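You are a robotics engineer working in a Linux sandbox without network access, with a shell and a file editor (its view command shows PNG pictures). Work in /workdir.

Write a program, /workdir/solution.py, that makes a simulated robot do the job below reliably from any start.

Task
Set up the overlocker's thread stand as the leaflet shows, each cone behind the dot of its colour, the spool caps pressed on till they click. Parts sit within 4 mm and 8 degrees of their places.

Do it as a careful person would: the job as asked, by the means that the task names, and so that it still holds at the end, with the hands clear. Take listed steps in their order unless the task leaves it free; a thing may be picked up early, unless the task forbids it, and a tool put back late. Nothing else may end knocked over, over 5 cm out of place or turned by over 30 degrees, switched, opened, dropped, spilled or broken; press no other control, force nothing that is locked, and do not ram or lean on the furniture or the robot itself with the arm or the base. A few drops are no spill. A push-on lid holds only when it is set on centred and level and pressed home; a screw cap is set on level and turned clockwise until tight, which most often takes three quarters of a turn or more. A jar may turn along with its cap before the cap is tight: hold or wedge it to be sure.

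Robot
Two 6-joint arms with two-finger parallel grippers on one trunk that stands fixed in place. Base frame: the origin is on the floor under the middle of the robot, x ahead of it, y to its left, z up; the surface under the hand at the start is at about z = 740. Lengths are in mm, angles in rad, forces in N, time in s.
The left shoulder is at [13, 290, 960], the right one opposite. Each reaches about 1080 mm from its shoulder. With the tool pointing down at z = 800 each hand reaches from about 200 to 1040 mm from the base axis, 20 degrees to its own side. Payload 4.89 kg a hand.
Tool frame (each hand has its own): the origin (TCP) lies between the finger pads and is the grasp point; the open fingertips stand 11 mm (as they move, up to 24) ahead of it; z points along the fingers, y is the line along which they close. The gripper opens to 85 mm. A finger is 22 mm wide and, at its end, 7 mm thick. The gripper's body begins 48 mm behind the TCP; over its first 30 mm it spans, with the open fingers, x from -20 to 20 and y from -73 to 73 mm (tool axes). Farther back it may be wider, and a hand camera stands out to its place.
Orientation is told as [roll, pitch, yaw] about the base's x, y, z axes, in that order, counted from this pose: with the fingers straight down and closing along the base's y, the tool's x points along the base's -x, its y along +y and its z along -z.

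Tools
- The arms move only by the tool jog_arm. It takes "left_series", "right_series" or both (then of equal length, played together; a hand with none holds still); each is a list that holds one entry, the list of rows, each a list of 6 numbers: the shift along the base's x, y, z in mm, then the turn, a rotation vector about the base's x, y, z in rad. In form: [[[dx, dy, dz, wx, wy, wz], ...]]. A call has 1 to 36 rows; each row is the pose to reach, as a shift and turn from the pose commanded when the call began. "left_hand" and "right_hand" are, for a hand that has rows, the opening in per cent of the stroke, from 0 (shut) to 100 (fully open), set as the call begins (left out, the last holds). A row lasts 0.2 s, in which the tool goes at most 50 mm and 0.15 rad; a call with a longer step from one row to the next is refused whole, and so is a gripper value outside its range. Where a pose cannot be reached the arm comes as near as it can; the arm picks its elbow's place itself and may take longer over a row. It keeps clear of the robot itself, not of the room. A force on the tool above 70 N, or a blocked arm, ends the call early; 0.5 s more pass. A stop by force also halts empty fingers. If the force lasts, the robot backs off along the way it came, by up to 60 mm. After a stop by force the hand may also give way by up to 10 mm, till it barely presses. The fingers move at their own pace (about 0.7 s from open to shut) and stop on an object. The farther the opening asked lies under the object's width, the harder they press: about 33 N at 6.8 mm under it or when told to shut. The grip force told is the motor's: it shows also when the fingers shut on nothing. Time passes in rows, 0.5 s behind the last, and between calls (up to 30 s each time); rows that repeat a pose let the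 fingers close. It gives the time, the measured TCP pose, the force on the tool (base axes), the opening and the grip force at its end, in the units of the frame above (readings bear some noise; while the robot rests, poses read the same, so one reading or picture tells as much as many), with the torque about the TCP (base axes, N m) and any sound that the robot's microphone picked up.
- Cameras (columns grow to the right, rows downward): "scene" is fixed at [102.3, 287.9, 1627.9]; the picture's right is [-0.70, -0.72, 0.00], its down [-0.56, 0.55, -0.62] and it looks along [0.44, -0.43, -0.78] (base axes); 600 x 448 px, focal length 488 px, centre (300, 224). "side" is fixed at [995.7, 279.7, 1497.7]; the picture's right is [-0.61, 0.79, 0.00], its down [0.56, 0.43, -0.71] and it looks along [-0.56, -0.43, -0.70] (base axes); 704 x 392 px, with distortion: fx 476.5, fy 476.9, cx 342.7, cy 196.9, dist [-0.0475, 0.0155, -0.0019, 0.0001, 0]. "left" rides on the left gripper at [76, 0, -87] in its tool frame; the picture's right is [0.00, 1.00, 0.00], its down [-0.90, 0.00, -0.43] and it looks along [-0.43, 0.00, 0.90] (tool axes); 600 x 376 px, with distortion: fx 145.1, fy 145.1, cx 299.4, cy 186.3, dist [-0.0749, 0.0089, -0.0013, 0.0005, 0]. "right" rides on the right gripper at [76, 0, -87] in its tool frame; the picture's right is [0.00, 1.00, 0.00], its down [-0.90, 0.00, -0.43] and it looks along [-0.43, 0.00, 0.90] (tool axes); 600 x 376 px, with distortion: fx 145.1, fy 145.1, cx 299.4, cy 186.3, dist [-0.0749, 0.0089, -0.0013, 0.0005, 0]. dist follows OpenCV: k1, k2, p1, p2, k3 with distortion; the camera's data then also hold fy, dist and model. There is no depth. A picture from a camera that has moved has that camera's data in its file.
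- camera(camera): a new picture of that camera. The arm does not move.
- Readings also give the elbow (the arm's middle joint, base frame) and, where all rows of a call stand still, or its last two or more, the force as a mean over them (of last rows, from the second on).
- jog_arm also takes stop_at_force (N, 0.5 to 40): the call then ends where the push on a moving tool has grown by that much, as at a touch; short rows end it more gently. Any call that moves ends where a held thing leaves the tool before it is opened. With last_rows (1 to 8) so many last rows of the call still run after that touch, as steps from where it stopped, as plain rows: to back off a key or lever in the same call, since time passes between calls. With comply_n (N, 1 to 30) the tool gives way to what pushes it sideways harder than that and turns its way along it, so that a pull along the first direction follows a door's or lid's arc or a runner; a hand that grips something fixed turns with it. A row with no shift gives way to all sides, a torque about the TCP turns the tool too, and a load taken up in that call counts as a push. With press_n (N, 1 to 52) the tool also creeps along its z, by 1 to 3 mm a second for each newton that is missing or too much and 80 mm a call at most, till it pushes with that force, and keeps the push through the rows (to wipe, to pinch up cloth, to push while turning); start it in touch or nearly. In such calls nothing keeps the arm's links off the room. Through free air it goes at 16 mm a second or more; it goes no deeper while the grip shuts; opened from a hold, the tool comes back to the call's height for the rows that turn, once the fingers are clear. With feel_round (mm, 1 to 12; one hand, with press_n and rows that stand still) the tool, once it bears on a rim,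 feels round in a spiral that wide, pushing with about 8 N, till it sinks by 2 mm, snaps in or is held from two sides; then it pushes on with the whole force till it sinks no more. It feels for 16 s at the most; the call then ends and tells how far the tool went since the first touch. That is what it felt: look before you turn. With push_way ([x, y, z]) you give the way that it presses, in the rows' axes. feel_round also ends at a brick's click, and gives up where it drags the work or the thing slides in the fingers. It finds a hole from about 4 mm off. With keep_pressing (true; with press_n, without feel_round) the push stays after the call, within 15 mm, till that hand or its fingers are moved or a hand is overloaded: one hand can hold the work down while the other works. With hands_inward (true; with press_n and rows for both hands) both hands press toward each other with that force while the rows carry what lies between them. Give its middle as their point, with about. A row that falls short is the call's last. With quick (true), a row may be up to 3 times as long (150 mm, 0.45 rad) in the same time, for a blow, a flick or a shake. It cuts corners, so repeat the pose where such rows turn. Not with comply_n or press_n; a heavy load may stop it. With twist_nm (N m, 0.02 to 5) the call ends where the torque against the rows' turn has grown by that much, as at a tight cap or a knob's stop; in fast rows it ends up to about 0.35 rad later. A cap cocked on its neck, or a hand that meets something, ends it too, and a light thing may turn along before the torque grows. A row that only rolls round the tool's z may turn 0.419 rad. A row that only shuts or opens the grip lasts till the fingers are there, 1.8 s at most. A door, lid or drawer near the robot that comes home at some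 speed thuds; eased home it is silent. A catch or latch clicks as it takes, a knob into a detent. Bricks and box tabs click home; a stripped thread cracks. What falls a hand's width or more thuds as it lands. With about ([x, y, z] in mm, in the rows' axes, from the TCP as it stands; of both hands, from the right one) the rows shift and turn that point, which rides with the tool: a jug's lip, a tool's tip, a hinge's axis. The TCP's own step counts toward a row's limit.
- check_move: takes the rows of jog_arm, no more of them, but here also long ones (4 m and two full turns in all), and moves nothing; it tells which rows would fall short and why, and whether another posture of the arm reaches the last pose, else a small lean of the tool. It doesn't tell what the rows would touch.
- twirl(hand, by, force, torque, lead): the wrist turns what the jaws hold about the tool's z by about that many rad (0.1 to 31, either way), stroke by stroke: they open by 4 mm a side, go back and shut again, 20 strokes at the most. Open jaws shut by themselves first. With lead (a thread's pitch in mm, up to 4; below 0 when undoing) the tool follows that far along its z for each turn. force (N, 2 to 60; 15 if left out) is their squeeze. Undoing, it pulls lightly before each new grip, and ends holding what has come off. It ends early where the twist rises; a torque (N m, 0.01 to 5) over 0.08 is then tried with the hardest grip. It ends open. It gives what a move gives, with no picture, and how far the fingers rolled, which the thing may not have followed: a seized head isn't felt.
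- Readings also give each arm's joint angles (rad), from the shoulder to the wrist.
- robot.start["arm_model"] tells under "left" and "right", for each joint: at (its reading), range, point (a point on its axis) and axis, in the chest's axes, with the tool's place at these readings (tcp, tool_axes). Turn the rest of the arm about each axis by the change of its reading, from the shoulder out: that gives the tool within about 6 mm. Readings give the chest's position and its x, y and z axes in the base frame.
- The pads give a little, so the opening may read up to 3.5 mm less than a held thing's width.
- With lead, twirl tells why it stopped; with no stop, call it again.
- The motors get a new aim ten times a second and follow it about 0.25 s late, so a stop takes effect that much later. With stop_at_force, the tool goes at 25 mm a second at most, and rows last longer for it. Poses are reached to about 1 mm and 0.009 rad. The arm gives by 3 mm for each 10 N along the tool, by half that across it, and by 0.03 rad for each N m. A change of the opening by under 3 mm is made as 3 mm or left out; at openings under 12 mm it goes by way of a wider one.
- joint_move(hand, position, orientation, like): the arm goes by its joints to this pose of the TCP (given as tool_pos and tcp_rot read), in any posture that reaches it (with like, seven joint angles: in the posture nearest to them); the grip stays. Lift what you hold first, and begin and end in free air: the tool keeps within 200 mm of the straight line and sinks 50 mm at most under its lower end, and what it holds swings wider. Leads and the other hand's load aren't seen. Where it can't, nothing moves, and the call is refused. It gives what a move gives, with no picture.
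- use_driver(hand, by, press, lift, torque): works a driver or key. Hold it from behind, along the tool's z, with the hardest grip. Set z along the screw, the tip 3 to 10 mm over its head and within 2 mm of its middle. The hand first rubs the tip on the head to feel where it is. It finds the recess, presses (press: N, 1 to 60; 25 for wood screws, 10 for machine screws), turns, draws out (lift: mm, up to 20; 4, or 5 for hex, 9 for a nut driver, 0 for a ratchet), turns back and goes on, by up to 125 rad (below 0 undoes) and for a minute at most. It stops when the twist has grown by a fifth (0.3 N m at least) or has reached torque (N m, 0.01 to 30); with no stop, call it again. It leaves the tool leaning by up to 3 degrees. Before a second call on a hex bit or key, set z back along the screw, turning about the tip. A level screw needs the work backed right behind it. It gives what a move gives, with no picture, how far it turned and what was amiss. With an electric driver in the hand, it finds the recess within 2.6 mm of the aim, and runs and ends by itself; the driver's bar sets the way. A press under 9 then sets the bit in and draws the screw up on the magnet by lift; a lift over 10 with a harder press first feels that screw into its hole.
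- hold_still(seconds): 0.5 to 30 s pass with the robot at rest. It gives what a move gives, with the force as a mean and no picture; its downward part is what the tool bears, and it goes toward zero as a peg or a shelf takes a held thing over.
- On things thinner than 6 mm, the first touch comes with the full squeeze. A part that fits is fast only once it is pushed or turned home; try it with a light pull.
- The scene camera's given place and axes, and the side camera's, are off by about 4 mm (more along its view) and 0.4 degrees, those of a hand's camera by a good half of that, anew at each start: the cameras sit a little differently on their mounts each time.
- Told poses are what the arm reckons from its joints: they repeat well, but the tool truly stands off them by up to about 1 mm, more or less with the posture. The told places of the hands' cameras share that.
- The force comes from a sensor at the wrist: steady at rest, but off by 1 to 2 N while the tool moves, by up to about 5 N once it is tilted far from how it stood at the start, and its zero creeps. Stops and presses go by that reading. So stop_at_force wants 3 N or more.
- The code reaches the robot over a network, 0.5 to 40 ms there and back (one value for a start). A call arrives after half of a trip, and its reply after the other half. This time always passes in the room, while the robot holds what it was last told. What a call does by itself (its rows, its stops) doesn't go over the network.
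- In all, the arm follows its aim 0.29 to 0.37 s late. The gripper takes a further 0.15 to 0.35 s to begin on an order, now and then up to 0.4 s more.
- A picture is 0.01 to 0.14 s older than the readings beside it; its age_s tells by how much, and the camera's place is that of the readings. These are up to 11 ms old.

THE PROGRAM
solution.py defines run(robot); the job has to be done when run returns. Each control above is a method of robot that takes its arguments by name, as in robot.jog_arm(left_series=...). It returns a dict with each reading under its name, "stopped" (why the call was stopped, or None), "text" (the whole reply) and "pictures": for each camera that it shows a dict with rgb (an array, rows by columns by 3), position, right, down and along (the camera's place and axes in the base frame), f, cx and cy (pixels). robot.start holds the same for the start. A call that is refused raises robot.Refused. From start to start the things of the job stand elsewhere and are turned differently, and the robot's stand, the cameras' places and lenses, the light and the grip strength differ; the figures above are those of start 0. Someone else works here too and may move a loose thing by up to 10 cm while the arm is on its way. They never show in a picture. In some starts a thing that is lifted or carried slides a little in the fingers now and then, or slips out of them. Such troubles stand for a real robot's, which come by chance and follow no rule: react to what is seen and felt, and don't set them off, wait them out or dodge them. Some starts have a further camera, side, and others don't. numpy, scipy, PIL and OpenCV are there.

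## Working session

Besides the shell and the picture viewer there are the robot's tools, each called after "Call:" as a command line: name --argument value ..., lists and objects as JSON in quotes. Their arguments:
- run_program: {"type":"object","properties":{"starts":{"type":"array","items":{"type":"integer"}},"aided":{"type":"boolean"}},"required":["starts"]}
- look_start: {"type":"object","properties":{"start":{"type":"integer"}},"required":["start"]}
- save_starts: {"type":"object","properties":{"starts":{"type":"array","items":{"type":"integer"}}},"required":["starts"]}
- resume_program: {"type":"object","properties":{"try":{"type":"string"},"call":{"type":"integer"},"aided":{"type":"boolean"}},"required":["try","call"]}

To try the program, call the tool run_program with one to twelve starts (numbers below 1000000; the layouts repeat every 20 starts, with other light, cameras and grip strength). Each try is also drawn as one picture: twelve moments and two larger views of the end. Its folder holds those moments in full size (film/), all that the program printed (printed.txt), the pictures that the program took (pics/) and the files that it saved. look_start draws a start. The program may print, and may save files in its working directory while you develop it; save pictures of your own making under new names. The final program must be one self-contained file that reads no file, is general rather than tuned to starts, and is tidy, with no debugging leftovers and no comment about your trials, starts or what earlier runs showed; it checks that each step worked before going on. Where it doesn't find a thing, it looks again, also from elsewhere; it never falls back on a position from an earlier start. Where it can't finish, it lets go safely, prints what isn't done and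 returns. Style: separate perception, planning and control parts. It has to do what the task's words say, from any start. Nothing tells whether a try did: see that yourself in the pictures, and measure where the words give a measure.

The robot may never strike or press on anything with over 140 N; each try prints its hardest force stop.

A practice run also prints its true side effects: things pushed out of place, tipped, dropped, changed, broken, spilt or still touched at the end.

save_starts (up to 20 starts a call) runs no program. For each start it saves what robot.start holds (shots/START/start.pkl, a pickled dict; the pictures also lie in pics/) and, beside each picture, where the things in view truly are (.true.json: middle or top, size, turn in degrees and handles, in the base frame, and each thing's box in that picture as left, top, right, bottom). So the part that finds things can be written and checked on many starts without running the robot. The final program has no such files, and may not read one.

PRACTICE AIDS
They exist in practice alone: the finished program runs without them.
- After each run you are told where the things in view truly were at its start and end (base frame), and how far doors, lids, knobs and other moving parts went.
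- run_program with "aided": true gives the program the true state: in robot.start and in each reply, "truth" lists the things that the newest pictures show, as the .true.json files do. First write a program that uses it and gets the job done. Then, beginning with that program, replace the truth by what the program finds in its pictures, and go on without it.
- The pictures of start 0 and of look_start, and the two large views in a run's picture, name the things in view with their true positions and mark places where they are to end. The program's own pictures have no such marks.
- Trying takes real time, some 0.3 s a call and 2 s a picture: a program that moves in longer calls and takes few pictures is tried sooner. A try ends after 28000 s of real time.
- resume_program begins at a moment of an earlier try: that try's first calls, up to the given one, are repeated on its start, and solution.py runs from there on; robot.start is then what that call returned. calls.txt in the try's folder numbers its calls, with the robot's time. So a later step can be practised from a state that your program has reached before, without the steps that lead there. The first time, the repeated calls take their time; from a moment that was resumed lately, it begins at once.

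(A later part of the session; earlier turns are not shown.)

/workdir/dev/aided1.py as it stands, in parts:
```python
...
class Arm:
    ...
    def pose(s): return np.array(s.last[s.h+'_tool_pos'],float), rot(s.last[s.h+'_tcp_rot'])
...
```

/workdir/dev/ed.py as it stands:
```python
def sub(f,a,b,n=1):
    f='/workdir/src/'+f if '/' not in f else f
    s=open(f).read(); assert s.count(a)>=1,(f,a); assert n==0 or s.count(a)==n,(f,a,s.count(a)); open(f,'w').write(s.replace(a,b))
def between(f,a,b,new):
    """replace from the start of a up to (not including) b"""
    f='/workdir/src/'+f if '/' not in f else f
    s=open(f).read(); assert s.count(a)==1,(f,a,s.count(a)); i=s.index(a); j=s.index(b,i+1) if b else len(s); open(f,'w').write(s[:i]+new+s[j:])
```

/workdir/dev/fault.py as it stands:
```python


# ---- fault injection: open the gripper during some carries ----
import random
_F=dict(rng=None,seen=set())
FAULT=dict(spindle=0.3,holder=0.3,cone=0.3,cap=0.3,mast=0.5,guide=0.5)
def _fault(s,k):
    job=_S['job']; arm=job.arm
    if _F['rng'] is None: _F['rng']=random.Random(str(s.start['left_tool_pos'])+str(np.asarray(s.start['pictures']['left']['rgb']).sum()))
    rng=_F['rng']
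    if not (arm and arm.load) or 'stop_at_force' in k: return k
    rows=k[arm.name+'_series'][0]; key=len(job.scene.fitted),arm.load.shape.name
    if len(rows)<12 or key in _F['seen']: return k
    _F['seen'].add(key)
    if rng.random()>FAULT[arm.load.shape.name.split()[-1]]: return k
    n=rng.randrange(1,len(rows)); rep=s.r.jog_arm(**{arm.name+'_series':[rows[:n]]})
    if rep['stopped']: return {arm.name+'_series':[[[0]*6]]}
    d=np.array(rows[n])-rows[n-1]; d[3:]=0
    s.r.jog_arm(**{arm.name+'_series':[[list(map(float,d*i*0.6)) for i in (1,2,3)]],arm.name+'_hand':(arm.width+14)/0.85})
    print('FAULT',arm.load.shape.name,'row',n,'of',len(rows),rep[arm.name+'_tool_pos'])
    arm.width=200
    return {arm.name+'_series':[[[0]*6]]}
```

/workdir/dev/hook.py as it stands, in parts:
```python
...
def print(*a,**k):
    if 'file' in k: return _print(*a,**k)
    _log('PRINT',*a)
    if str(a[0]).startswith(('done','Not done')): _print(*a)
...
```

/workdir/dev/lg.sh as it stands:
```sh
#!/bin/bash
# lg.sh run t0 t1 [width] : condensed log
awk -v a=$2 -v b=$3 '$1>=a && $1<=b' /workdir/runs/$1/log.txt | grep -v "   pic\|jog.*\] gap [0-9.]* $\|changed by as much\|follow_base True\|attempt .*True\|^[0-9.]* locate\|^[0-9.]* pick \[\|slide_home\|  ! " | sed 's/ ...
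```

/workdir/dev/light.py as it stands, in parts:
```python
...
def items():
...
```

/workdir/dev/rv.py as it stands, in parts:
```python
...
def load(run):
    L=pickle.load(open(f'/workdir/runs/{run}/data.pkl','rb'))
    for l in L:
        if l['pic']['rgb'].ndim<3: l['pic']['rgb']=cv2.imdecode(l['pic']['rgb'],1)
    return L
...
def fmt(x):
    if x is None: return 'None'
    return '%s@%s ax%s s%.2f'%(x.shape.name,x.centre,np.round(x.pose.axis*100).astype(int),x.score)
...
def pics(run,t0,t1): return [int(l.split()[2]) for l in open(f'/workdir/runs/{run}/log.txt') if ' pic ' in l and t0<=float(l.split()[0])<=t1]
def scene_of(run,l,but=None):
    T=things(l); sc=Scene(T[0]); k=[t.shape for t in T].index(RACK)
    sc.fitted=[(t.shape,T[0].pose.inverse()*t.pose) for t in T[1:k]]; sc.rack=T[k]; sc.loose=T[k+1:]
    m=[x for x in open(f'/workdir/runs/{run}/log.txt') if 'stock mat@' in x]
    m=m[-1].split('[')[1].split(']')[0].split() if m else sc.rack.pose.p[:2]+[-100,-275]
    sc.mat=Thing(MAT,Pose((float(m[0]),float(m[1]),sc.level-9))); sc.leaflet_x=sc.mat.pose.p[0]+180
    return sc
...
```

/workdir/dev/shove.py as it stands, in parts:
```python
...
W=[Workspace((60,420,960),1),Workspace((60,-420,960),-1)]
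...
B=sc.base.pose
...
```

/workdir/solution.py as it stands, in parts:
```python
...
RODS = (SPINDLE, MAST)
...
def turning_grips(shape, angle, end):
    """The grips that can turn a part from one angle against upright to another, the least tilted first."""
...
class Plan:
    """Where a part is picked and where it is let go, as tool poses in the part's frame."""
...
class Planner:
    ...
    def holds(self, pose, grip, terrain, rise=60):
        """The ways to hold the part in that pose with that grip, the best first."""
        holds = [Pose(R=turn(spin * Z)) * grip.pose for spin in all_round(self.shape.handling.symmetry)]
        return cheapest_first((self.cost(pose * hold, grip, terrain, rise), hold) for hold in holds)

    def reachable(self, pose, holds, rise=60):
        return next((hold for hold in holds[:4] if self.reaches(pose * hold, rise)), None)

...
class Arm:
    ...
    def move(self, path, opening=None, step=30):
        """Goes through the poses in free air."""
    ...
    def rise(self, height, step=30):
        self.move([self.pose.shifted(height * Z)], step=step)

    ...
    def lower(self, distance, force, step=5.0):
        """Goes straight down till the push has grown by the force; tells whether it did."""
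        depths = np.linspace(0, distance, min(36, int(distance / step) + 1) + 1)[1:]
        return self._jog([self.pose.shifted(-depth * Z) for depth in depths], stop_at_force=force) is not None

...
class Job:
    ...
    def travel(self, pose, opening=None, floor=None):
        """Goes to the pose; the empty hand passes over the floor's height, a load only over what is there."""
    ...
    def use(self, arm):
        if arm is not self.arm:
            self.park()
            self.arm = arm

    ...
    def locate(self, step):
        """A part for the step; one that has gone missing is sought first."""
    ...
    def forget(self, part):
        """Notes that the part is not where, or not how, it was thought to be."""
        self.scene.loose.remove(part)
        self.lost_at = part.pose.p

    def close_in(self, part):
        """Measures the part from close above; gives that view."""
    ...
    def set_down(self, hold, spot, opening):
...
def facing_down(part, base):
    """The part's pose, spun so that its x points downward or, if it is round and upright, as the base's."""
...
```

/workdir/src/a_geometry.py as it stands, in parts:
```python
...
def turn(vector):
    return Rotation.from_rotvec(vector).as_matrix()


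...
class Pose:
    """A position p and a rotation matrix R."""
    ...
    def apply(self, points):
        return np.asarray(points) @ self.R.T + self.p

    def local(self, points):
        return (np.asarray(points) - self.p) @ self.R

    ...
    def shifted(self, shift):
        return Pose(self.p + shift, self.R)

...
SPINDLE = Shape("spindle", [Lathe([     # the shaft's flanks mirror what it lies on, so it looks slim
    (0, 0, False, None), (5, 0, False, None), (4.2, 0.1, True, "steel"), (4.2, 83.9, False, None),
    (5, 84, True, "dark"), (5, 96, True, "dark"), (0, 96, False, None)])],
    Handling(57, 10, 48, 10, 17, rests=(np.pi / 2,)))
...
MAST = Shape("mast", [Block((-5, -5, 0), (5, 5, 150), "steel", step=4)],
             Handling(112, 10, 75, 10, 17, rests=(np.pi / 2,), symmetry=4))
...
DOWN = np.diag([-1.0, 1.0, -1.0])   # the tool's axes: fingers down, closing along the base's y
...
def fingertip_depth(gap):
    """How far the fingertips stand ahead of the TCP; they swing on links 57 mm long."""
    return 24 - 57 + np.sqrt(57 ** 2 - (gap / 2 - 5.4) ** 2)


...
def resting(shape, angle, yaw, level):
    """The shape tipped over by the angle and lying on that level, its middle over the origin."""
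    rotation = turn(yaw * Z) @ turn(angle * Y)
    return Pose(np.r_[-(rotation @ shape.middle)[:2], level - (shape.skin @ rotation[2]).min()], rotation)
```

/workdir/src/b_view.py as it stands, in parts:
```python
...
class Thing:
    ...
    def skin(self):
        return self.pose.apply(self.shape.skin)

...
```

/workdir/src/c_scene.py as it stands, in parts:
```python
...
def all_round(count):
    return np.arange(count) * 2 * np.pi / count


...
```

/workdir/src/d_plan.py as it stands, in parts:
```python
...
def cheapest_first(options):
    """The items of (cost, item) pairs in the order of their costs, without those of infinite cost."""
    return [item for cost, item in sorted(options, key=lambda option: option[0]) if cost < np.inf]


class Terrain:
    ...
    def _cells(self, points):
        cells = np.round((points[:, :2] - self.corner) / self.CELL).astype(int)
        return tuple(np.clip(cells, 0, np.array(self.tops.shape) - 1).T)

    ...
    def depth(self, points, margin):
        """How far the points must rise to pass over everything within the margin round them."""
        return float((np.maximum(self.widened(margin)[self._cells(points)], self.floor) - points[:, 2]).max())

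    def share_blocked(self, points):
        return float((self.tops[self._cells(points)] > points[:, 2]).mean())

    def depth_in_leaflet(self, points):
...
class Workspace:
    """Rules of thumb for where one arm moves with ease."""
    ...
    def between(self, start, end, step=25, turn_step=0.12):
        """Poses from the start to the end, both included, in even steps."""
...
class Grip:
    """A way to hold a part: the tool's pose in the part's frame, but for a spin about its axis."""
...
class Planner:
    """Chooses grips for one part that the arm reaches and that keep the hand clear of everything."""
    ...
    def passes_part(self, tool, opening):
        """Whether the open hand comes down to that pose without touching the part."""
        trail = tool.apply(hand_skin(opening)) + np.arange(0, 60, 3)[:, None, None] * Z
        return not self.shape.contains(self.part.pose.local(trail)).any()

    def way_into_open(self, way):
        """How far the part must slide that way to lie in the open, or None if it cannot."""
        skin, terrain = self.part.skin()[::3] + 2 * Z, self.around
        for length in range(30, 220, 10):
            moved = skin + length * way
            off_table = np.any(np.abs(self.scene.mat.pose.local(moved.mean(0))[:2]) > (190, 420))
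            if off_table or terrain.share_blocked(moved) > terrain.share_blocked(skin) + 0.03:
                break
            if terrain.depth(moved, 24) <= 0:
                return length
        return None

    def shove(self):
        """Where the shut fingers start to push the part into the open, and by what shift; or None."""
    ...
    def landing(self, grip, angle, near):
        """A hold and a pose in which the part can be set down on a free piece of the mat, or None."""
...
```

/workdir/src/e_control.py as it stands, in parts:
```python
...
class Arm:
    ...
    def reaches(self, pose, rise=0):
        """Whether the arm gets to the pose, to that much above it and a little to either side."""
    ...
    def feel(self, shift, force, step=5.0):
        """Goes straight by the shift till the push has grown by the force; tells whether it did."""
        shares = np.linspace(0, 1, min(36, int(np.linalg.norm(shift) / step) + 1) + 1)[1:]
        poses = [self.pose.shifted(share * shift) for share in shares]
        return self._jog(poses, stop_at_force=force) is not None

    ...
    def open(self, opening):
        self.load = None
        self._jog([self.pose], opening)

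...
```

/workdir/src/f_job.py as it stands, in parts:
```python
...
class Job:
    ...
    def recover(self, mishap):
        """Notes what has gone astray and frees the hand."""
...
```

```bash
cd /workdir && python - <<'E'
exec(open('dev/ed.py').read())
sub('d_plan.py','''    def share_blocked(self, points):
        return float((self.tops[self._cells(points)] > points[:, 2]).mean())
''','''    def share_blocked(self, points, margin):
        return float((self.widened(margin)[self._cells(points)] > points[:, 2]).mean())
''')
sub('d_plan.py','''terrain.share_blocked(moved) > terrain.share_blocked(skin) + 0.03:''','''terrain.share_blocked(moved, 0) > terrain.share_blocked(skin, 0) + 0.03:''')
sub('d_plan.py','''            if terrain.depth(moved, 24) <= 0:''','''            if terrain.share_blocked(moved, 24) < (0.6 if self.shape.radius > 45 else 0.02):''')
sub('d_plan.py','''slide that way to lie in the open, or None if it cannot."""''','''slide that way for it, or a long one's end, to lie free; None if it cannot."""''')
E
cat >> dev/shove.py <<'E'
r=Thing(SPINDLE,B*resting(SPINDLE,np.pi/2,np.pi/2,0).shifted([57,-90,0])); sc.loose.append(r)
P=Planner(sc,W[1],lambda *a:True,r); print([P.way_into_open(turn((B.yaw+h)*Z)[:,0]) for h in all_round(16)], [fmt(t) for t in sc.loose], sc.mat.pose.p,B.p)
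E
python dev/shove.py
```

```text
cap 1 to_mat (32, 0) shove None 1.0 0.5
cap -1 to_mat (32, 0) shove None 0.9 0.6
spindle -57 0 1 to_mat None shove (array([ 504.8, -124. ,  775.4]), array([ 0.,  0., -1.]), array([-0.,  1.,  0.]), array([ -5.6, 156.9,   0. ])) 0.2 0.9
spindle -57 0 -1 to_mat None shove (array([ 504.8, -124. ,  775.4]), array([ 0.,  0., -1.]), array([-0.,  1.,  0.]), array([ -5.6, 156.9,   0. ])) 0.1 0.9
spindle -57 70 1 to_mat None shove (array([502.3, -54.1, 775.4]), array([ 0.,  0., -1.]), array([-0.,  1.,  0.]), array([-3.1, 86.9,  0. ])) 0.1 0.6
spindle -57 70 -1 to_mat None shove (array([502.3, -54.1, 775.4]), array([ 0.,  0., -1.]), array([-0.,  1.,  0.]), array([-3.1, 86.9,  0. ])) 0.1 0.6
spindle 57 30 1 to_mat None shove None 0.1 0.5
spindle 57 30 -1 to_mat None shove None 0.1 0.5
spindle 57 -90 1 to_mat None shove (array([637.5, -85.3, 775.6]), array([ 0.,  0., -1.]), array([ 0., -1.,  0.]), array([   5.3, -146.9,    0. ])) 0.1 0.7
spindle 57 -90 -1 to_mat None shove (array([646.7, -84.9, 778. ]), array([-0.4, -0. , -0.9]), array([-0.,  1.,  0.]), array([   5.3, -146.9,    0. ])) 0.1 0.7
mast 1 to_mat None shove None 0.2 0.5
mast -1 to_mat None shove None 0.1 0.5
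cone 1 to_mat (69, 0) shove (array([492.9, -14.4, 775.5]), array([ 0.,  0., -1.]), array([-0.,  1.,  0.]), array([   7. , -196.9,    0. ])) 0.9 1.2
cone -1 to_mat (69, 0) shove (array([492.9, -14.4, 775.5]), array([ 0.,  0., -1.]), array([-0.,  1.,  0.]), array([   7. , -196.9,    0. ])) 0.7 1.2
mast on base 1 to_mat None shove (array([ 613.9, -147.1,  801.8]), array([-0.4, -0. , -0.9]), array([-0.,  1.,  0.]), array([ -4.5, 126.9,   0. ])) 0.1 0.8
mast on base -1 to_mat None shove (array([ 613.9, -147.1,  801.8]), array([-0.4, -0. , -0.9]), array([-0.,  1.,  0.]), array([ -4.5, 126.9,   0. ])) 0.1 0.8
[30, 30, 30, 50, None, None, None, None, None, None, None, None, 140, 50, 30, 30] ['mast@[645.4 141.  824. ] ax[  0   0 100] s0.00', 'spool cap@[ 659.3 -265.   759.7] ax[  0   0 100] s0.00', 'spool cap@[ 599.3 -245.   760.3] ax[  0   0 100] s0.00', 'spindle@[ 629.7 -147.6  754.4] ax[ -4 100   0] s0.00'] [545.  -45.2 740.3] [569.5 -59.7 749.3]
```

```bash
cd /workdir && python - <<'E'
exec(open('dev/ed.py').read())
between('d_plan.py','        skin, terrain = self.part.skin()[::3] + 2 * Z, self.around','    def shove(self):','''        shape, terrain = self.shape, self.around
        inset = (shape.skin[::3] - shape.middle) * (1 - 6 / (shape.high - shape.low))
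        core = self.part.pose.apply(shape.middle + inset)
        for length in range(30, 220, 10):
            moved = core + length * way
            off_table = np.any(np.abs(self.scene.mat.pose.local(moved.mean(0))[:2]) > (190, 420))
            if off_table or terrain.share_blocked(moved, 0) > terrain.share_blocked(core, 0) + 0.03:
                break
            if terrain.share_blocked(moved, 26) < (0.6 if shape.radius > 45 else 0.02):
                return length
        return None

''')
E
python dev/shove.py | cut -c1-200
```

```text
cap 1 to_mat (32, 0) shove None 1.0 0.5
cap -1 to_mat (32, 0) shove None 0.9 0.5
spindle -57 0 1 to_mat None shove (array([ 504.8, -124. ,  775.4]), array([ 0.,  0., -1.]), array([-0.,  1.,  0.]), array([ -5.6, 156.9,   0. ])) 0.2 0.9
spindle -57 0 -1 to_mat None shove (array([ 504.8, -124. ,  775.4]), array([ 0.,  0., -1.]), array([-0.,  1.,  0.]), array([ -5.6, 156.9,   0. ])) 0.1 0.9
spindle -57 70 1 to_mat None shove (array([502.3, -54.1, 775.4]), array([ 0.,  0., -1.]), array([-0.,  1.,  0.]), array([-3.1, 86.9,  0. ])) 0.1 0.6
spindle -57 70 -1 to_mat None shove (array([502.3, -54.1, 775.4]), array([ 0.,  0., -1.]), array([-0.,  1.,  0.]), array([-3.1, 86.9,  0. ])) 0.1 0.6
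spindle 57 30 1 to_mat None shove None 0.1 0.5
spindle 57 30 -1 to_mat None shove None 0.1 0.5
spindle 57 -90 1 to_mat None shove None 0.1 0.7
spindle 57 -90 -1 to_mat None shove None 0.1 0.7
mast 1 to_mat None shove None 0.2 0.4
mast -1 to_mat None shove None 0.1 0.5
cone 1 to_mat (69, 0) shove (array([ 496.3, -110.8,  775.5]), array([ 0.,  0., -1.]), array([-0.,  1.,  0.]), array([ -7. , 196.9,   0. ])) 0.8 1.1
cone -1 to_mat (69, 0) shove (array([ 496.3, -110.8,  775.5]), array([ 0.,  0., -1.]), array([-0.,  1.,  0.]), array([ -7. , 196.9,   0. ])) 0.7 1.1
mast on base 1 to_mat None shove (array([ 613.9, -147.1,  801.8]), array([-0.4, -0. , -0.9]), array([-0.,  1.,  0.]), array([ -4.5, 126.9,   0. ])) 0.1 0.7
mast on base -1 to_mat None shove (array([ 613.9, -147.1,  801.8]), array([-0.4, -0. , -0.9]), array([-0.,  1.,  0.]), array([ -4.5, 126.9,   0. ])) 0.1 0.8
[30, 30, 30, 60, None, None, None, None, None, None, None, None, 150, 60, 30, 30] ['mast@[645.4 141.  824. ] ax[  0   0 100] s0.00', 'spool cap@[ 659.3 -265.   759.7] ax[  0   0 100] s0.00', 'spool ca
```

```bash
cd /workdir && python - <<'E'
exec(open('dev/ed.py').read())
between('d_plan.py','    def way_into_open(self, way):','    def landing(self, grip, angle, near):','''    def slide(self, way):
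        """How far the part should slide that way to lie freest, and what share of it that frees."""
        shape, terrain = self.shape, self.around
        inset = (shape.skin[::3] - shape.middle) * (1 - 6 / (shape.high - shape.low))
        core = self.part.pose.apply(shape.middle + inset)
        gains = {0: 0}
        for length in range(30, 220, 10):
            moved = core + length * way
            off_table = np.any(np.abs(self.scene.mat.pose.local(moved.mean(0))[:2]) > (190, 420))
            if off_table or terrain.share_blocked(moved, 0) > terrain.share_blocked(core, 0) + 0.03:
                break
            gains[length] = terrain.share_blocked(core, 22) - terrain.share_blocked(moved, 22)
        return max(gains.items(), key=lambda item: min(item[1], 0.7))

    def shove(self):
        """Where the shut fingers start to push the part into the open, and by what shift; or None."""
        part, skin, fist, options = self.part, self.part.skin(), Grip(Pose(), 0, 0), []
        for heading in self.scene.base.pose.yaw + all_round(16):
            way, across = turn(heading * Z)[:, :2].T
            length, gain = self.slide(way)
            if gain < 0.05:
                continue
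            rear = skin[skin @ way < (skin @ way).min() + 3].mean(0)
            for aside, side, tilt in itertools.product((0, -10, 10), (-1, 1), (0, -0.4, 0.4)):
                rotation = turn((heading + side * np.pi / 2) * Z) @ turn(tilt * Y) @ DOWN
                tips = rear - 18 * way + aside * across
                tips[2] = skin[:, 2].min() + 2.5 + 11 * abs(np.sin(tilt))
                tool = Pose(tips - fingertip_depth(0) * rotation[:, 2], rotation)
                cost = max(self.cost(tool.shifted(gone * way), fist, self.around, 60)
                           for gone in range(0, length + 11, 10))
                if cost < np.inf and self.passes_part(tool, 0):
                    options.append((cost + length / 50 + abs(aside) / 10 - 8 * gain, (tool, (length + 9) * way)))
        return next(((tool, shift) for tool, shift in cheapest_first(options)[:12]
                     if self.reaches(tool, 60) and self.reaches(tool.shifted(shift), 60)), None)

''')
E
sed -i 's/way_into_open/slide/' dev/shove.py; python dev/shove.py | cut -c1-200
```

```text
cap 1 to_mat (32, 0) shove (array([497.4, -38.9, 773.7]), array([ 0.,  0., -1.]), array([-0.,  1.,  0.]), array([   6. , -168.9,    0. ])) 1.0 0.7
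cap -1 to_mat (32, 0) shove (array([497.4, -38.9, 773.7]), array([ 0.,  0., -1.]), array([-0.,  1.,  0.]), array([   6. , -168.9,    0. ])) 0.9 0.7
spindle -57 0 1 to_mat None shove (array([ 504.9, -127.7,  775.4]), array([ 0.,  0., -1.]), array([-0.,  1.,  0.]), array([ -7.1, 198.9,   0. ])) 0.2 1.0
spindle -57 0 -1 to_mat None shove (array([ 504.9, -127.7,  775.4]), array([ 0.,  0., -1.]), array([-0.,  1.,  0.]), array([ -7.1, 198.9,   0. ])) 0.1 1.0
spindle -57 70 1 to_mat None shove (array([502.4, -57.8, 775.4]), array([ 0.,  0., -1.]), array([-0.,  1.,  0.]), array([ -4.6, 128.9,   0. ])) 0.1 1.0
spindle -57 70 -1 to_mat None shove (array([502.4, -57.8, 775.4]), array([ 0.,  0., -1.]), array([-0.,  1.,  0.]), array([ -4.6, 128.9,   0. ])) 0.1 1.0
spindle 57 30 1 to_mat None shove (array([642.3,  38.5, 777.8]), array([-0.4, -0. , -0.9]), array([-0.,  1.,  0.]), array([   5.7, -158.9,    0. ])) 0.1 0.7
spindle 57 30 -1 to_mat None shove (array([642.3,  38.5, 777.8]), array([-0.4, -0. , -0.9]), array([-0.,  1.,  0.]), array([   5.7, -158.9,    0. ])) 0.1 0.7
spindle 57 -90 1 to_mat None shove None 0.1 0.7
spindle 57 -90 -1 to_mat None shove (array([ 633.2, -215.8,  775.6]), array([ 0.,  0., -1.]), array([-0.3, -0.9,  0. ]), array([20.6, 55.3,  0. ])) 0.1 0.8
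mast 1 to_mat None shove (array([633.2,  34.5, 775.4]), array([ 0.,  0., -1.]), array([ 0., -1.,  0.]), array([   7.8, -218.9,    0. ])) 0.2 0.8
mast -1 to_mat None shove (array([642.4,  34.8, 777.8]), array([-0.4, -0. , -0.9]), array([-0.,  1.,  0.]), array([   7.8, -218.9,    0. ])) 0.1 0.8
cone 1 to_mat (69, 0) shove (array([492.8, -11.8, 775.5]), array([ 0.,  0., -1.]), array([-0.,  1.,  0.]), array([   7.1, -198.9,    0. ])) 0.8 1.1
cone -1 to_mat (69, 0) shove (array([492.8, -11.8, 775.5]), array([ 0.,  0., -1.]), array([-0.,  1.,  0.]), array([   7.1, -198.9,    0. ])) 0.7 1.2
mast on base 1 to_mat None shove (array([607.5,  33.6, 801.8]), array([-0.4, -0. , -0.9]), array([-0.,  1.,  0.]), array([   6.4, -178.9,    0. ])) 0.1 0.9
mast on base -1 to_mat None shove (array([607.5,  33.6, 801.8]), array([-0.4, -0. , -0.9]), array([-0.,  1.,  0.]), array([   6.4, -178.9,    0. ])) 0.1 0.9
[(30, 1.0), (30, 1.0), (30, 1.0), (50, 0.8581560283687943), (0, 0), (0, 0), (0, 0), (0, 0), (0, 0), (0, 0), (0, 0), (0, 0), (180, 0.7446808510638299), (50, 0.7021276595744681), (30, 1.0), (30, 1.0)] [
```

```bash
cd /workdir && cat > dev/scen.py <<'E'


# ---- scenario: lay rods against the base's back wall first ----
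_co=Job.carry_out; _DONE=set()
def _wall(job,step):
    part=job.locate(step.shape); job.use(job.left); view=job.close_in(part); arm=job.arm
    part.pose=facing_down(part,job.scene.base.pose); B=job.scene.base.pose
    P=Planner(job.scene,arm.workspace,arm.reaches,part)
    for grip in turning_grips(step.shape,0,np.pi/2):
        for yaw in (np.pi/2,-np.pi/2):
            pose=B*resting(step.shape,np.pi/2,yaw,0).shifted([82,20,0])
            pick=P.pick(grip); hold=pick and P.reachable(pose,P.holds(pose.shifted(2.5*Z),grip,P.elsewhere))
            if hold:
                job.pick(part,Plan(grip,pick,hold,pose),view); job.set_down(hold,pose,grip.opening)
                tool=Pose(B.apply([112,20,26]),B.R@DOWN)
                job.travel(tool.shifted(40*Z),0,floor=0); arm.lower(40,6); arm.feel(-40*B.R[:,0],4,step=2); arm.move([arm.pose.shifted(5*B.R[:,0])]); arm.rise(100)
                job.forget(job.scene.loose[-1]); print('SCEN done'); return
    print('SCEN no plan')
def carry_out(s,step):
    key=step.shape.name
    if step.shape in RODS and key not in _DONE and len(s.scene.fitted)>=2:
        _DONE.add(key)
        try: _wall(s,step)
        except Mishap as e: print('SCEN',e); s.recover(e)
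    return _co(s,step)
Job.carry_out=carry_out
E
cat > build.sh <<'E'
#!/bin/bash
# build.sh [dev|fault|scen]  -> solution.py
cd /workdir; cat src/[a-f]_*.py > solution.py
[ -n "$1" ] && cat dev/hook.py >> solution.py
[ "$1" = fault ] && cat dev/fault.py >> solution.py
[ "$1" = scen ] && cat dev/scen.py >> solution.py
python -c "import ast;ast.parse(open('solution.py').read())" && wc -l solution.py
E
./build.sh scen; python dev/stock.py 016 2>&1 | tail -12
```

```text
2226 solution.py
start203 base [0.73, 0.85] cal [89. 88.] brgy n 18 rack 0.61 | cones 0.63 0.72 0.65 0.79 | g 0.63 | h 0.75 0.72 0.72 0.62 | c 0.66 0.66 0.64 0.64 
start205 base [0.77, 0.84] cal [89. 90.] brgy n 18 rack 0.62 | cones 0.71 0.72 0.70 0.82 | g 0.67 | h 0.67 0.65 0.62 0.48 | c 0.60 0.58 0.57 0.56 
start206 base [0.64, 0.66] cal [88. 88.] brgy n 18 rack 0.66 | cones 0.73 0.76 0.71 0.81 | g 0.66 | h 0.79 0.77 0.70 0.69 | c 0.67 0.67 0.65 0.65 
start207 base [0.69, 0.73] cal [87. 89.] brgy n 18 rack 0.57 | cones 0.69 0.73 0.68 0.81 | g 0.65 | h 0.71 0.71 0.69 0.63 | c 0.70 0.67 0.66 0.64 
start213 base [0.75, 0.87] cal [84. 85.] brgy n 18 rack 0.66 | cones 0.70 0.76 0.68 0.82 | g 0.65 | h 0.72 0.71 0.66 0.57 | c 0.60 0.58 0.58 0.54 
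start214 base [0.78, 0.84] cal [90. 90.] brgy n 18 rack 0.61 | cones 0.73 0.73 0.68 0.80 | g 0.65 | h 0.72 0.69 0.66 0.59 | c 0.70 0.70 0.69 0.67 
```

Call:
run_program --starts '[213,201,208]' --aided true

```text
start 213: the program ran to its end; ended at 731 s after 468 calls; force stops 0; side effects: none; picture: runs/020_start213/film.png
truly, at the start (base frame, mm): thread stand base middle [495.0, -90.0, 761.0], turned -90.0 degrees; spindle middle [545.0, 275.0, 797.0], turned -90.0 degrees; cone holder middle [486.0, -434.0, 762.0], turned 69.0 degrees; overlocker cone middle [345.0, 120.0, 782.0], turned -90.0 degrees; spindle middle [545.0, 230.0, 797.0], turned -90.0 degrees; cone holder middle [388.0, -364.0, 762.0], turned -108.0 degrees; overlocker cone middle [435.0, 200.0, 782.0], turned -90.0 degrees; spindle middle [545.0, 185.0, 797.0], turned -90.0 degrees; cone holder middle [294.0, -314.0, 762.0], turned 91.0 degrees; overlocker cone middle [427.0, 92.0, 782.0], turned -34.0 degrees; spindle middle [545.0, 140.0, 797.0], turned -90.0 degrees; cone holder middle [374.0, -462.0, 762.0], turned 139.0 degrees; overlocker cone middle [345.0, 210.0, 782.0], turned -90.0 degrees; square mast middle [545.0, 95.0, 824.0], turned -90.0 degrees; thread guide middle [351.0, -90.0, 759.0], turned -90.0 degrees; spool cap middle [500.0, -290.0, 760.0], turned -90.0 degrees
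truly, at the end (base frame, mm): thread stand base middle [495.0, -90.0, 761.0], turned -90.0 degrees; cone holder middle [488.0, -58.0, 786.0], turned 97.0 degrees; overlocker cone middle [488.0, 7.0, 810.0], turned -90.0 degrees; spindle middle [487.0, -122.0, 803.0], turned -90.0 degrees; cone holder middle [488.0, -187.0, 786.0], turned -82.0 degrees; overlocker cone middle [488.0, -58.0, 810.0], turned -90.0 degrees; spindle middle [487.0, -58.0, 803.0], turned -91.0 degrees; cone holder middle [488.0, -122.0, 786.0], turned 107.0 degrees; overlocker cone middle [487.0, -122.0, 810.0], turned -34.0 degrees; spindle middle [487.0, 6.0, 803.0], turned -90.0 degrees; cone holder middle [488.0, 6.0, 786.0], turned -169.0 degrees; overlocker cone middle [488.0, -186.0, 810.0], turned -89.0 degrees; square mast middle [531.0, -90.0, 830.0], turned -90.0 degrees; thread guide middle [512.0, -90.0, 899.0], turned -90.0 degrees; spool cap middle [487.0, -186.0, 848.0], turned -90.0 degrees; spool cap middle [487.0, -58.0, 848.0], turned -120.0 degrees
done 18/18 clock 730 cpu 57 calls 468 pics 116 taps {'spindle': 3}

start 201: the program ran to its end; ended at 686 s after 416 calls; force stops 0; side effects: none; picture: runs/020_start201/film.png
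truly, at the start (base frame, mm): thread stand base middle [445.0, -90.0, 761.0], turned -90.0 degrees; spindle middle [495.0, 275.0, 797.0], turned -90.0 degrees; cone holder middle [284.0, -304.0, 762.0], turned 150.0 degrees; overlocker cone middle [295.0, 120.0, 782.0], turned -90.0 degrees; spindle middle [495.0, 230.0, 797.0], turned -90.0 degrees; cone holder middle [236.0, -397.0, 762.0], turned 150.0 degrees; overlocker cone middle [385.0, 200.0, 782.0], turned -90.0 degrees; spindle middle [495.0, 185.0, 797.0], turned -90.0 degrees; cone holder middle [396.0, -389.0, 762.0], turned -1.0 degrees; overlocker cone middle [395.0, 110.0, 782.0], turned -90.0 degrees; spindle middle [495.0, 140.0, 797.0], turned -90.0 degrees; cone holder middle [526.0, -466.0, 762.0], turned 31.0 degrees; overlocker cone middle [295.0, 210.0, 782.0], turned -90.0 degrees; square mast middle [495.0, 95.0, 824.0], turned -90.0 degrees; thread guide middle [301.0, -90.0, 759.0], turned -90.0 degrees; spool cap middle [450.0, -290.0, 760.0], turned -90.0 degrees
truly, at the end (base frame, mm): thread stand base middle [445.0, -90.0, 761.0], turned -90.0 degrees; spindle middle [437.0, -186.0, 803.0], turned -90.0 degrees; cone holder middle [437.0, -186.0, 786.0], turned 163.0 degrees; overlocker cone middle [437.0, 6.0, 810.0], turned -90.0 degrees; spindle middle [437.0, -122.0, 803.0], turned -90.0 degrees; cone holder middle [437.0, -58.0, 786.0], turned -135.0 degrees; overlocker cone middle [437.0, -58.0, 810.0], turned -89.0 degrees; spindle middle [437.0, -58.0, 803.0], turned -90.0 degrees; cone holder middle [437.0, -122.0, 786.0], turned -2.0 degrees; overlocker cone middle [437.0, -122.0, 810.0], turned -90.0 degrees; spindle middle [437.0, 6.0, 803.0], turned -89.0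 degrees; cone holder middle [437.0, 6.0, 786.0], turned 46.0 degrees; overlocker cone middle [438.0, -186.0, 810.0], turned -87.0 degrees; square mast middle [481.0, -90.0, 830.0], turned -90.0 degrees; thread guide middle [462.0, -90.0, 899.0], turned -90.0 degrees; spool cap middle [437.0, -186.0, 848.0], turned -120.0 degrees
done 18/18 clock 686 cpu 50 calls 416 pics 104 taps {}

start 208: the program ran to its end; ended at 671 s after 407 calls; force stops 0; side effects: none; picture: runs/020_start208/film.png
truly, at the start (base frame, mm): thread stand base middle [495.0, -90.0, 761.0], turned -90.0 degrees; spindle middle [545.0, 275.0, 797.0], turned -90.0 degrees; cone holder middle [390.0, -449.0, 762.0], turned -28.0 degrees; overlocker cone middle [345.0, 120.0, 782.0], turned -90.0 degrees; spindle middle [545.0, 230.0, 797.0], turned -90.0 degrees; cone holder middle [292.0, -421.0, 762.0], turned -67.0 degrees; overlocker cone middle [452.0, 207.0, 782.0], turned -157.0 degrees; spindle middle [545.0, 185.0, 797.0], turned -90.0 degrees; cone holder middle [375.0, -302.0, 762.0], turned 20.0 degrees; overlocker cone middle [429.0, 94.0, 782.0], turned 167.0 degrees; spindle middle [545.0, 140.0, 797.0], turned -90.0 degrees; cone holder middle [465.0, -418.0, 762.0], turned 70.0 degrees; overlocker cone middle [345.0, 210.0, 782.0], turned -90.0 degrees; square mast middle [545.0, 95.0, 824.0], turned -90.0 degrees; thread guide middle [369.0, -64.0, 759.0], turned -81.0 degrees; spool cap middle [500.0, -290.0, 760.0], turned -90.0 degrees
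truly, at the end (base frame, mm): thread stand base middle [495.0, -90.0, 761.0], turned -90.0 degrees; spindle middle [487.0, -186.0, 803.0], turned -89.0 degrees; cone holder middle [487.0, -58.0, 786.0], turned -55.0 degrees; overlocker cone middle [487.0, 7.0, 810.0], turned -90.0 degrees; spindle middle [487.0, -122.0, 803.0], turned -90.0 degrees; cone holder middle [488.0, 6.0, 786.0], turned -7.0 degrees; overlocker cone middle [488.0, -57.0, 810.0], turned -157.0 degrees; spindle middle [487.0, -58.0, 803.0], turned -90.0 degrees; cone holder middle [487.0, -187.0, 786.0], turned -8.0 degrees; overlocker cone middle [486.0, -122.0, 810.0], turned 167.0 degrees; spindle middle [487.0, 6.0, 803.0], turned -90.0 degrees; cone holder middle [487.0, -122.0, 786.0], turned 39.0 degrees; overlocker cone middle [487.0, -186.0, 810.0], turned -90.0 degrees; square mast middle [531.0, -90.0, 830.0], turned -90.0 degrees; thread guide middle [512.0, -90.0, 899.0], turned -90.0 degrees; spool cap middle [487.0, -186.0, 848.0], turned -120.0 degrees
done 18/18 clock 671 cpu 51 calls 407 pics 104 taps {}
```

```bash
cd /workdir && for r in 213 201 208; do echo == $r; grep "PRINT\|shove\|in_the_way\|CRASH" runs/020_start$r/log.txt | cut -c1-200; done; t=$(grep -m1 "SCEN" runs/020_start213/log.txt | cut -d' ' -f1); dev/lg.sh 020_start213 $t $(python -c "print($t+130)") 200 | head -40
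```

```text
== 213
194.9 PRINT SCEN no plan
510.4 PRINT spool cap at +96 mm along the base: the spool cap has moved
516.2 PRINT spool cap at +96 mm along the base: the spool cap is no longer there
664.6 PRINT SCEN no plan
730.5 PRINT done 18/18 clock 730 cpu 57 calls 468 pics 116 taps {'spindle': 3}
== 201
174.2 PRINT SCEN no plan
616.5 PRINT SCEN no plan
685.9 PRINT done 18/18 clock 686 cpu 50 calls 416 pics 104 taps {}
== 208
180.6 PRINT SCEN no plan
611.4 PRINT SCEN no plan
671.3 PRINT done 18/18 clock 671 cpu 51 calls 407 pics 104 taps {}
194.9 measure [spindle@[545.3 184.5 797. ] ax[0 0 100] s0.93 (err [0.3 -0.5 0. ] tilt 0)] -> True
194.9 PRINT SCEN no plan
196.9 measure [spindle@[545.1 184.5 797. ] ax[0 0 100] s0.93 (err [0.1 -0.5 0. ] tilt 0)] -> True
196.9 to_seat -> Plan lean 0.00 above True w 10 give 3.5 spot None
199.5 measure [spindle@[545.6 184.7 796.9] ax[0 0 100] s0.74 (err [0.6 -0.3 -0.1] tilt 0)] -> True
202.6 measure [spindle@[545.6 185. 796.3] ax[0 0 100] s0.67 (err [0.6 0. -0.7] tilt 0)] -> True
210.6 measure_load [View, spindle@[487.1 -58.4 840.6] ax[0 1 100] s0.00 (err [0.1 -0.4 -0.4] tilt 0)] -> spindle@[487.1 -58.4 840.6] ax[0 1 100] s0.00 (err [0.1 -0.4 -0.4] tilt 0)
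217.1 short -0.5 spindle@[487.5 -58.8 802.3] ax[0 0 100] s0.00 (err [0.5 -0.8 -0.7] tilt 0)
219.5 check_seated [spindle at +32] -> True
222.9 measure [spindle@[545.1 139.3 797. ] ax[0 0 100] s0.94 (err [0.1 -0.7 -0. ] tilt 0)] -> True
222.9 to_seat -> Plan lean 0.00 above True w 10 give 3.5 spot None
225.8 measure [spindle@[545.5 139.5 796.7] ax[0 0 100] s0.73 (err [0.5 -0.5 -0.3] tilt 0)] -> True
230.3 measure [spindle@[545.6 140.4 796.4] ax[0 0 100] s0.67 (err [0.6 0.4 -0.6] tilt 0)] -> True
237.9 measure_load [View, spindle@[487.4 5.7 841.4] ax[0 0 100] s0.00 (err [0.4 -0.3 0.4] tilt 0)] -> spindle@[487.4 5.7 841.4] ax[0 0 100] s0.00 (err [0.4 -0.3 0.4] tilt 0)
243.6 short 16.5 spindle@[487.5 5.4 819.4] ax[0 0 100] s0.00 (err [-0.5 0.4 -0.6] tilt 1)
246.4 measure_load [View, spindle@[487.3 5.4 841.6] ax[0 0 100] s0.00 (err [0.3 -0.6 -0.4] tilt 1)] -> spindle@[487.3 5.4 841.6] ax[0 0 100] s0.00 (err [0.3 -0.6 -0.4] tilt 1)
250.1 short 0.0 spindle@[487.7 5.1 802.9] ax[1 0 100] s0.00 (err [-0.3 0.1 -0.1] tilt 1)
252.7 check_seated [spindle at +96] -> True
262.9 measure [cone holder@[374.5 -461.7 762.1] ax[0 0 100] s0.85 (err [0.5 0.3 0.1] tilt 0)] -> True
262.9 to_seat -> Plan lean 0.00 above True w 22 give 3.5 spot None
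265.5 measure [cone holder@[374.5 -461.7 761.6] ax[0 0 100] s0.81 (err [0.5 0.3 -0.4] tilt 0)] -> True
267.9 measure [cone holder@[374.5 -461.7 761.8] ax[0 0 100] s0.77 (err [0.5 0.3 -0.2] tilt 0)] -> True
279.5 measure_load [View, cone holder@[488.5 5.4 884.3] ax[0 0 100] s0.00 (err [0.5 -0.6 0.3] tilt 0)] -> cone holder@[488.5 5.5 884.4] ax[0 0 100] s0.54 (err [0.5 -0.5 0.4] tilt 0)
285.6 short 0.3 cone holder@[487.5 6.2 786.1] ax[-1 0 100] s0.00 (err [-0.5 0.2 0.1] tilt 0)
288.6 check_seated [cone holder at +96] -> True
294.1 measure [cone holder@[486.6 -433.9 762. ] ax[0 0 100] s0.82 (err [0.6 0.1 -0. ] tilt 0)] -> True
294.1 to_seat -> Plan lean 0.00 above True w 22 give 3.5 spot None
296.8 measure [cone holder@[486.6 -433.9 762. ] ax[0 0 100] s0.79 (err [0.6 0.1 -0. ] tilt 0)] -> True
299.1 measure [cone holder@[486.4 -433.9 761.9] ax[0 0 100] s0.68 (err [0.4 0.1 -0.1] tilt 0)] -> True
309.2 measure_load [View, cone holder@[487.8 -57.4 884. ] ax[0 -1 100] s0.00 (err [-0.2 -0.4 0. ] tilt 0)] -> cone holder@[487.9 -57.4 883.8] ax[0 -1 100] s0.60 (err [-0.1 -0.4 -0.2] tilt 0)
318.1 short -1.4 cone holder@[487.7 -57.6 784.4] ax[-1 0 100] s0.00 (err [-0.3 0.4 -2.6] tilt 1)
320.9 check_seated [cone holder at +32] -> True
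```

```bash
cd /workdir && python - <<'E'
exec(open('dev/rv.py').read())
run='020_start201'; L=load(run)
for t,S in ((174.2,SPINDLE),(616.5,MAST)):
    l=L[pics(run,t-1,t)[-1]]; sc=scene_of(run,l); part=max([x for x in sc.loose if x.shape is S],key=lambda x:x.pose.p[1]); B=sc.base.pose
    P=Planner(sc,Workspace((60,420,960),1),lambda *a:True,part)
    for grip in turning_grips(S,0,np.pi/2):
        print(S.name,'%.2f'%grip.lean,bool(P.pick(grip)),[len(P.holds((B*resting(S,np.pi/2,yaw,0).shifted([x,20,0])).shifted(2.5*Z),grip,P.elsewhere)) for x in (82,92,100) for yaw in (np.pi/2,-np.pi/2)])
E
```

```text
spindle -1.57 False [0, 0, 1, 1, 2, 2]
spindle -1.57 False [0, 0, 1, 1, 2, 2]
spindle -1.57 False [0, 0, 1, 1, 2, 2]
spindle 1.57 False [0, 0, 1, 1, 2, 2]
spindle 1.57 False [0, 0, 1, 1, 2, 2]
spindle 1.57 False [0, 0, 1, 1, 2, 2]
spindle -1.77 False [0, 0, 1, 1, 1, 1]
spindle -1.77 False [0, 0, 1, 1, 1, 1]
spindle -1.77 False [0, 0, 1, 1, 1, 1]
spindle -1.37 False [0, 0, 1, 1, 1, 1]
spindle -1.37 False [0, 0, 1, 1, 1, 1]
spindle -1.37 False [0, 0, 1, 1, 1, 1]
spindle 1.37 False [0, 0, 1, 1, 1, 1]
spindle 1.37 False [0, 0, 1, 1, 1, 1]
spindle 1.37 False [0, 0, 1, 1, 1, 1]
spindle 1.77 False [0, 0, 1, 1, 1, 1]
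spindle 1.77 False [0, 0, 1, 1, 1, 1]
spindle 1.77 False [0, 0, 1, 1, 1, 1]
spindle -1.96 False [0, 0, 1, 1, 1, 1]
spindle 1.96 False [0, 0, 1, 1, 1, 1]
mast -1.57 False [0, 0, 1, 1, 1, 1]
mast -1.57 False [0, 0, 1, 1, 1, 1]
mast -1.57 False [0, 0, 1, 1, 1, 1]
mast 1.57 False [0, 0, 1, 1, 1, 1]
mast 1.57 False [0, 0, 1, 1, 1, 1]
mast 1.57 False [0, 0, 1, 1, 1, 1]
mast -1.77 False [0, 0, 1, 1, 1, 1]
mast -1.77 False [0, 0, 1, 1, 1, 1]
mast -1.77 False [0, 0, 1, 1, 1, 1]
mast -1.37 False [0, 0, 1, 1, 1, 1]
mast -1.37 False [0, 0, 1, 1, 1, 1]
mast -1.37 False [0, 0, 1, 1, 1, 1]
mast 1.37 False [0, 0, 1, 1, 1, 1]
mast 1.37 False [0, 0, 1, 1, 1, 1]
mast 1.37 False [0, 0, 1, 1, 1, 1]
mast 1.77 False [0, 0, 1, 1, 1, 1]
mast 1.77 False [0, 0, 1, 1, 1, 1]
mast 1.77 False [0, 0, 1, 1, 1, 1]
mast -1.96 False [0, 0, 1, 1, 1, 1]
mast 1.96 False [0, 0, 1, 1, 1, 1]
```

```bash
cd /workdir && sed -i 's/for grip in turning_grips(step.shape,0,np.pi\/2):/for grip in turning_grips(step.shape,np.pi\/2,0):/; s/shifted(\[82,20,0\])/shifted([92,20,0])/; s/B.apply(\[112,20,26\])/B.apply([122,20,26])/; s/-40\*B.R/-50*B.R/' dev/scen.py && python - <<'E'
exec(open('dev/rv.py').read())
run='020_start201'; L=load(run)
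for t,S in ((174.2,SPINDLE),(616.5,MAST)):
    l=L[pics(run,t-1,t)[-1]]; sc=scene_of(run,l); part=max([x for x in sc.loose if x.shape is S],key=lambda x:x.pose.p[1]); B=sc.base.pose
    P=Planner(sc,Workspace((60,420,960),1),lambda *a:True,part)
    for grip in turning_grips(S,np.pi/2,0):
        print(S.name,'%.2f'%grip.lean,bool(P.pick(grip)),[len(P.holds((B*resting(S,np.pi/2,yaw,0).shifted([x,20,0])).shifted(2.5*Z),grip,P.elsewhere)) for x in (92,100) for yaw in (np.pi/2,-np.pi/2)])
E
./build.sh scen
```

```text
spindle -0.79 True [0, 1, 1, 2]
spindle 0.79 True [0, 1, 1, 2]
spindle -0.98 True [0, 1, 1, 2]
spindle -0.59 True [0, 0, 0, 0]
spindle 0.59 True [0, 0, 1, 1]
spindle 0.98 True [0, 1, 1, 2]
mast -0.79 True [0, 1, 1, 1]
mast 0.79 True [1, 1, 1, 1]
mast -0.98 True [1, 1, 1, 1]
mast -0.59 True [0, 0, 0, 0]
mast 0.59 True [0, 0, 0, 0]
mast 0.98 True [1, 1, 1, 1]
2226 solution.py
```

Call:
run_program --starts '[221,228]' --aided true

```text
start 221: the program ran to its end; ended at 2100 s after 1140 calls; force stops 0; side effects: none; picture: runs/021_start221/film.png
truly, at the start (base frame, mm): thread stand base middle [445.0, -90.0, 761.0], turned -90.0 degrees; spindle middle [495.0, 275.0, 797.0], turned -90.0 degrees; cone holder middle [284.0, -304.0, 762.0], turned 150.0 degrees; overlocker cone middle [295.0, 120.0, 782.0], turned -90.0 degrees; spindle middle [495.0, 230.0, 797.0], turned -90.0 degrees; cone holder middle [236.0, -397.0, 762.0], turned 150.0 degrees; overlocker cone middle [385.0, 200.0, 782.0], turned -90.0 degrees; spindle middle [495.0, 185.0, 797.0], turned -90.0 degrees; cone holder middle [396.0, -389.0, 762.0], turned -1.0 degrees; overlocker cone middle [395.0, 110.0, 782.0], turned -90.0 degrees; spindle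 middle [495.0, 140.0, 797.0], turned -90.0 degrees; cone holder middle [526.0, -466.0, 762.0], turned 31.0 degrees; overlocker cone middle [295.0, 210.0, 782.0], turned -90.0 degrees; square mast middle [495.0, 95.0, 824.0], turned -90.0 degrees; thread guide middle [301.0, -90.0, 759.0], turned -90.0 degrees; spool cap middle [450.0, -290.0, 760.0], turned -90.0 degrees
truly, at the end (base frame, mm): thread stand base middle [445.0, -90.0, 761.0], turned -90.0 degrees; spindle middle [437.0, -186.0, 803.0], turned -90.0 degrees; cone holder middle [284.0, -304.0, 762.0], turned 150.0 degrees; overlocker cone middle [295.0, 120.0, 782.0], turned -90.0 degrees; spindle middle [437.0, -122.0, 803.0], turned -90.0 degrees; cone holder middle [437.0, -122.0, 786.0], turned -166.0 degrees; overlocker cone middle [437.0, -58.0, 810.0], turned -91.0 degrees; spindle middle [424.0, -377.0, 754.0], turned 90.0 degrees; cone holder middle [437.0, -186.0, 786.0], turned -29.0 degrees; overlocker cone middle [437.0, -122.0, 810.0], turned -89.0 degrees; spindle middle [437.0, -58.0, 803.0], turned -97.0 degrees; cone holder middle [437.0, -58.0, 786.0], turned 30.0 degrees; overlocker cone middle [438.0, -186.0, 810.0], turned -90.0 degrees; square mast middle [481.0, -90.0, 830.0], turned 90.0 degrees; thread guide middle [462.0, -91.0, 899.0], turned -90.0 degrees; spool cap middle [450.0, -290.0, 760.0], turned -90.0 degrees
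Not done: spindle at +96 mm along the base
Not done: cone holder at +96 mm along the base
Not done: yellow cone at +96 mm along the base
Not done: spool cap at +96 mm along the base
done 14/18 clock 2100 cpu 288 calls 1140 pics 279 taps {}

start 228: the program ran to its end; ended at 1289 s after 748 calls; force stops 0; side effects: none; picture: runs/021_start228/film.png
truly, at the start (base frame, mm): thread stand base middle [495.0, -90.0, 761.0], turned -90.0 degrees; spindle middle [545.0, 275.0, 797.0], turned -90.0 degrees; cone holder middle [390.0, -449.0, 762.0], turned -28.0 degrees; overlocker cone middle [345.0, 120.0, 782.0], turned -90.0 degrees; spindle middle [545.0, 230.0, 797.0], turned -90.0 degrees; cone holder middle [292.0, -421.0, 762.0], turned -67.0 degrees; overlocker cone middle [452.0, 207.0, 782.0], turned -157.0 degrees; spindle middle [545.0, 185.0, 797.0], turned -90.0 degrees; cone holder middle [375.0, -302.0, 762.0], turned 20.0 degrees; overlocker cone middle [429.0, 94.0, 782.0], turned 167.0 degrees; spindle middle [545.0, 140.0, 797.0], turned -90.0 degrees; cone holder middle [465.0, -418.0, 762.0], turned 70.0 degrees; overlocker cone middle [345.0, 210.0, 782.0], turned -90.0 degrees; square mast middle [545.0, 95.0, 824.0], turned -90.0 degrees; thread guide middle [369.0, -64.0, 759.0], turned -81.0 degrees; spool cap middle [500.0, -290.0, 760.0], turned -90.0 degrees
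truly, at the end (base frame, mm): thread stand base middle [495.0, -90.0, 761.0], turned -90.0 degrees; spindle middle [487.0, -186.0, 803.0], turned -90.0 degrees; cone holder middle [487.0, -58.0, 786.0], turned -55.0 degrees; overlocker cone middle [487.0, 7.0, 810.0], turned -89.0 degrees; spindle middle [487.0, -122.0, 803.0], turned -90.0 degrees; cone holder middle [487.0, 7.0, 786.0], turned 23.0 degrees; overlocker cone middle [486.0, -58.0, 810.0], turned -158.0 degrees; spindle middle [487.0, 6.0, 803.0], turned -32.0 degrees; cone holder middle [487.0, -186.0, 786.0], turned -8.0 degrees; overlocker cone middle [488.0, -122.0, 810.0], turned 167.0 degrees; spindle middle [487.0, -58.0, 803.0], turned -88.0 degrees; cone holder middle [487.0, -122.0, 786.0], turned 54.0 degrees; overlocker cone middle [487.0, -187.0, 810.0], turned -90.0 degrees; square mast middle [531.0, -90.0, 830.0], turned 90.0 degrees; thread guide middle [512.0, -90.0, 899.0], turned -90.0 degrees; spool cap middle [487.0, -186.0, 848.0], turned -105.0 degrees
done 18/18 clock 1289 cpu 110 calls 748 pics 158 taps {'mast': 25}
```

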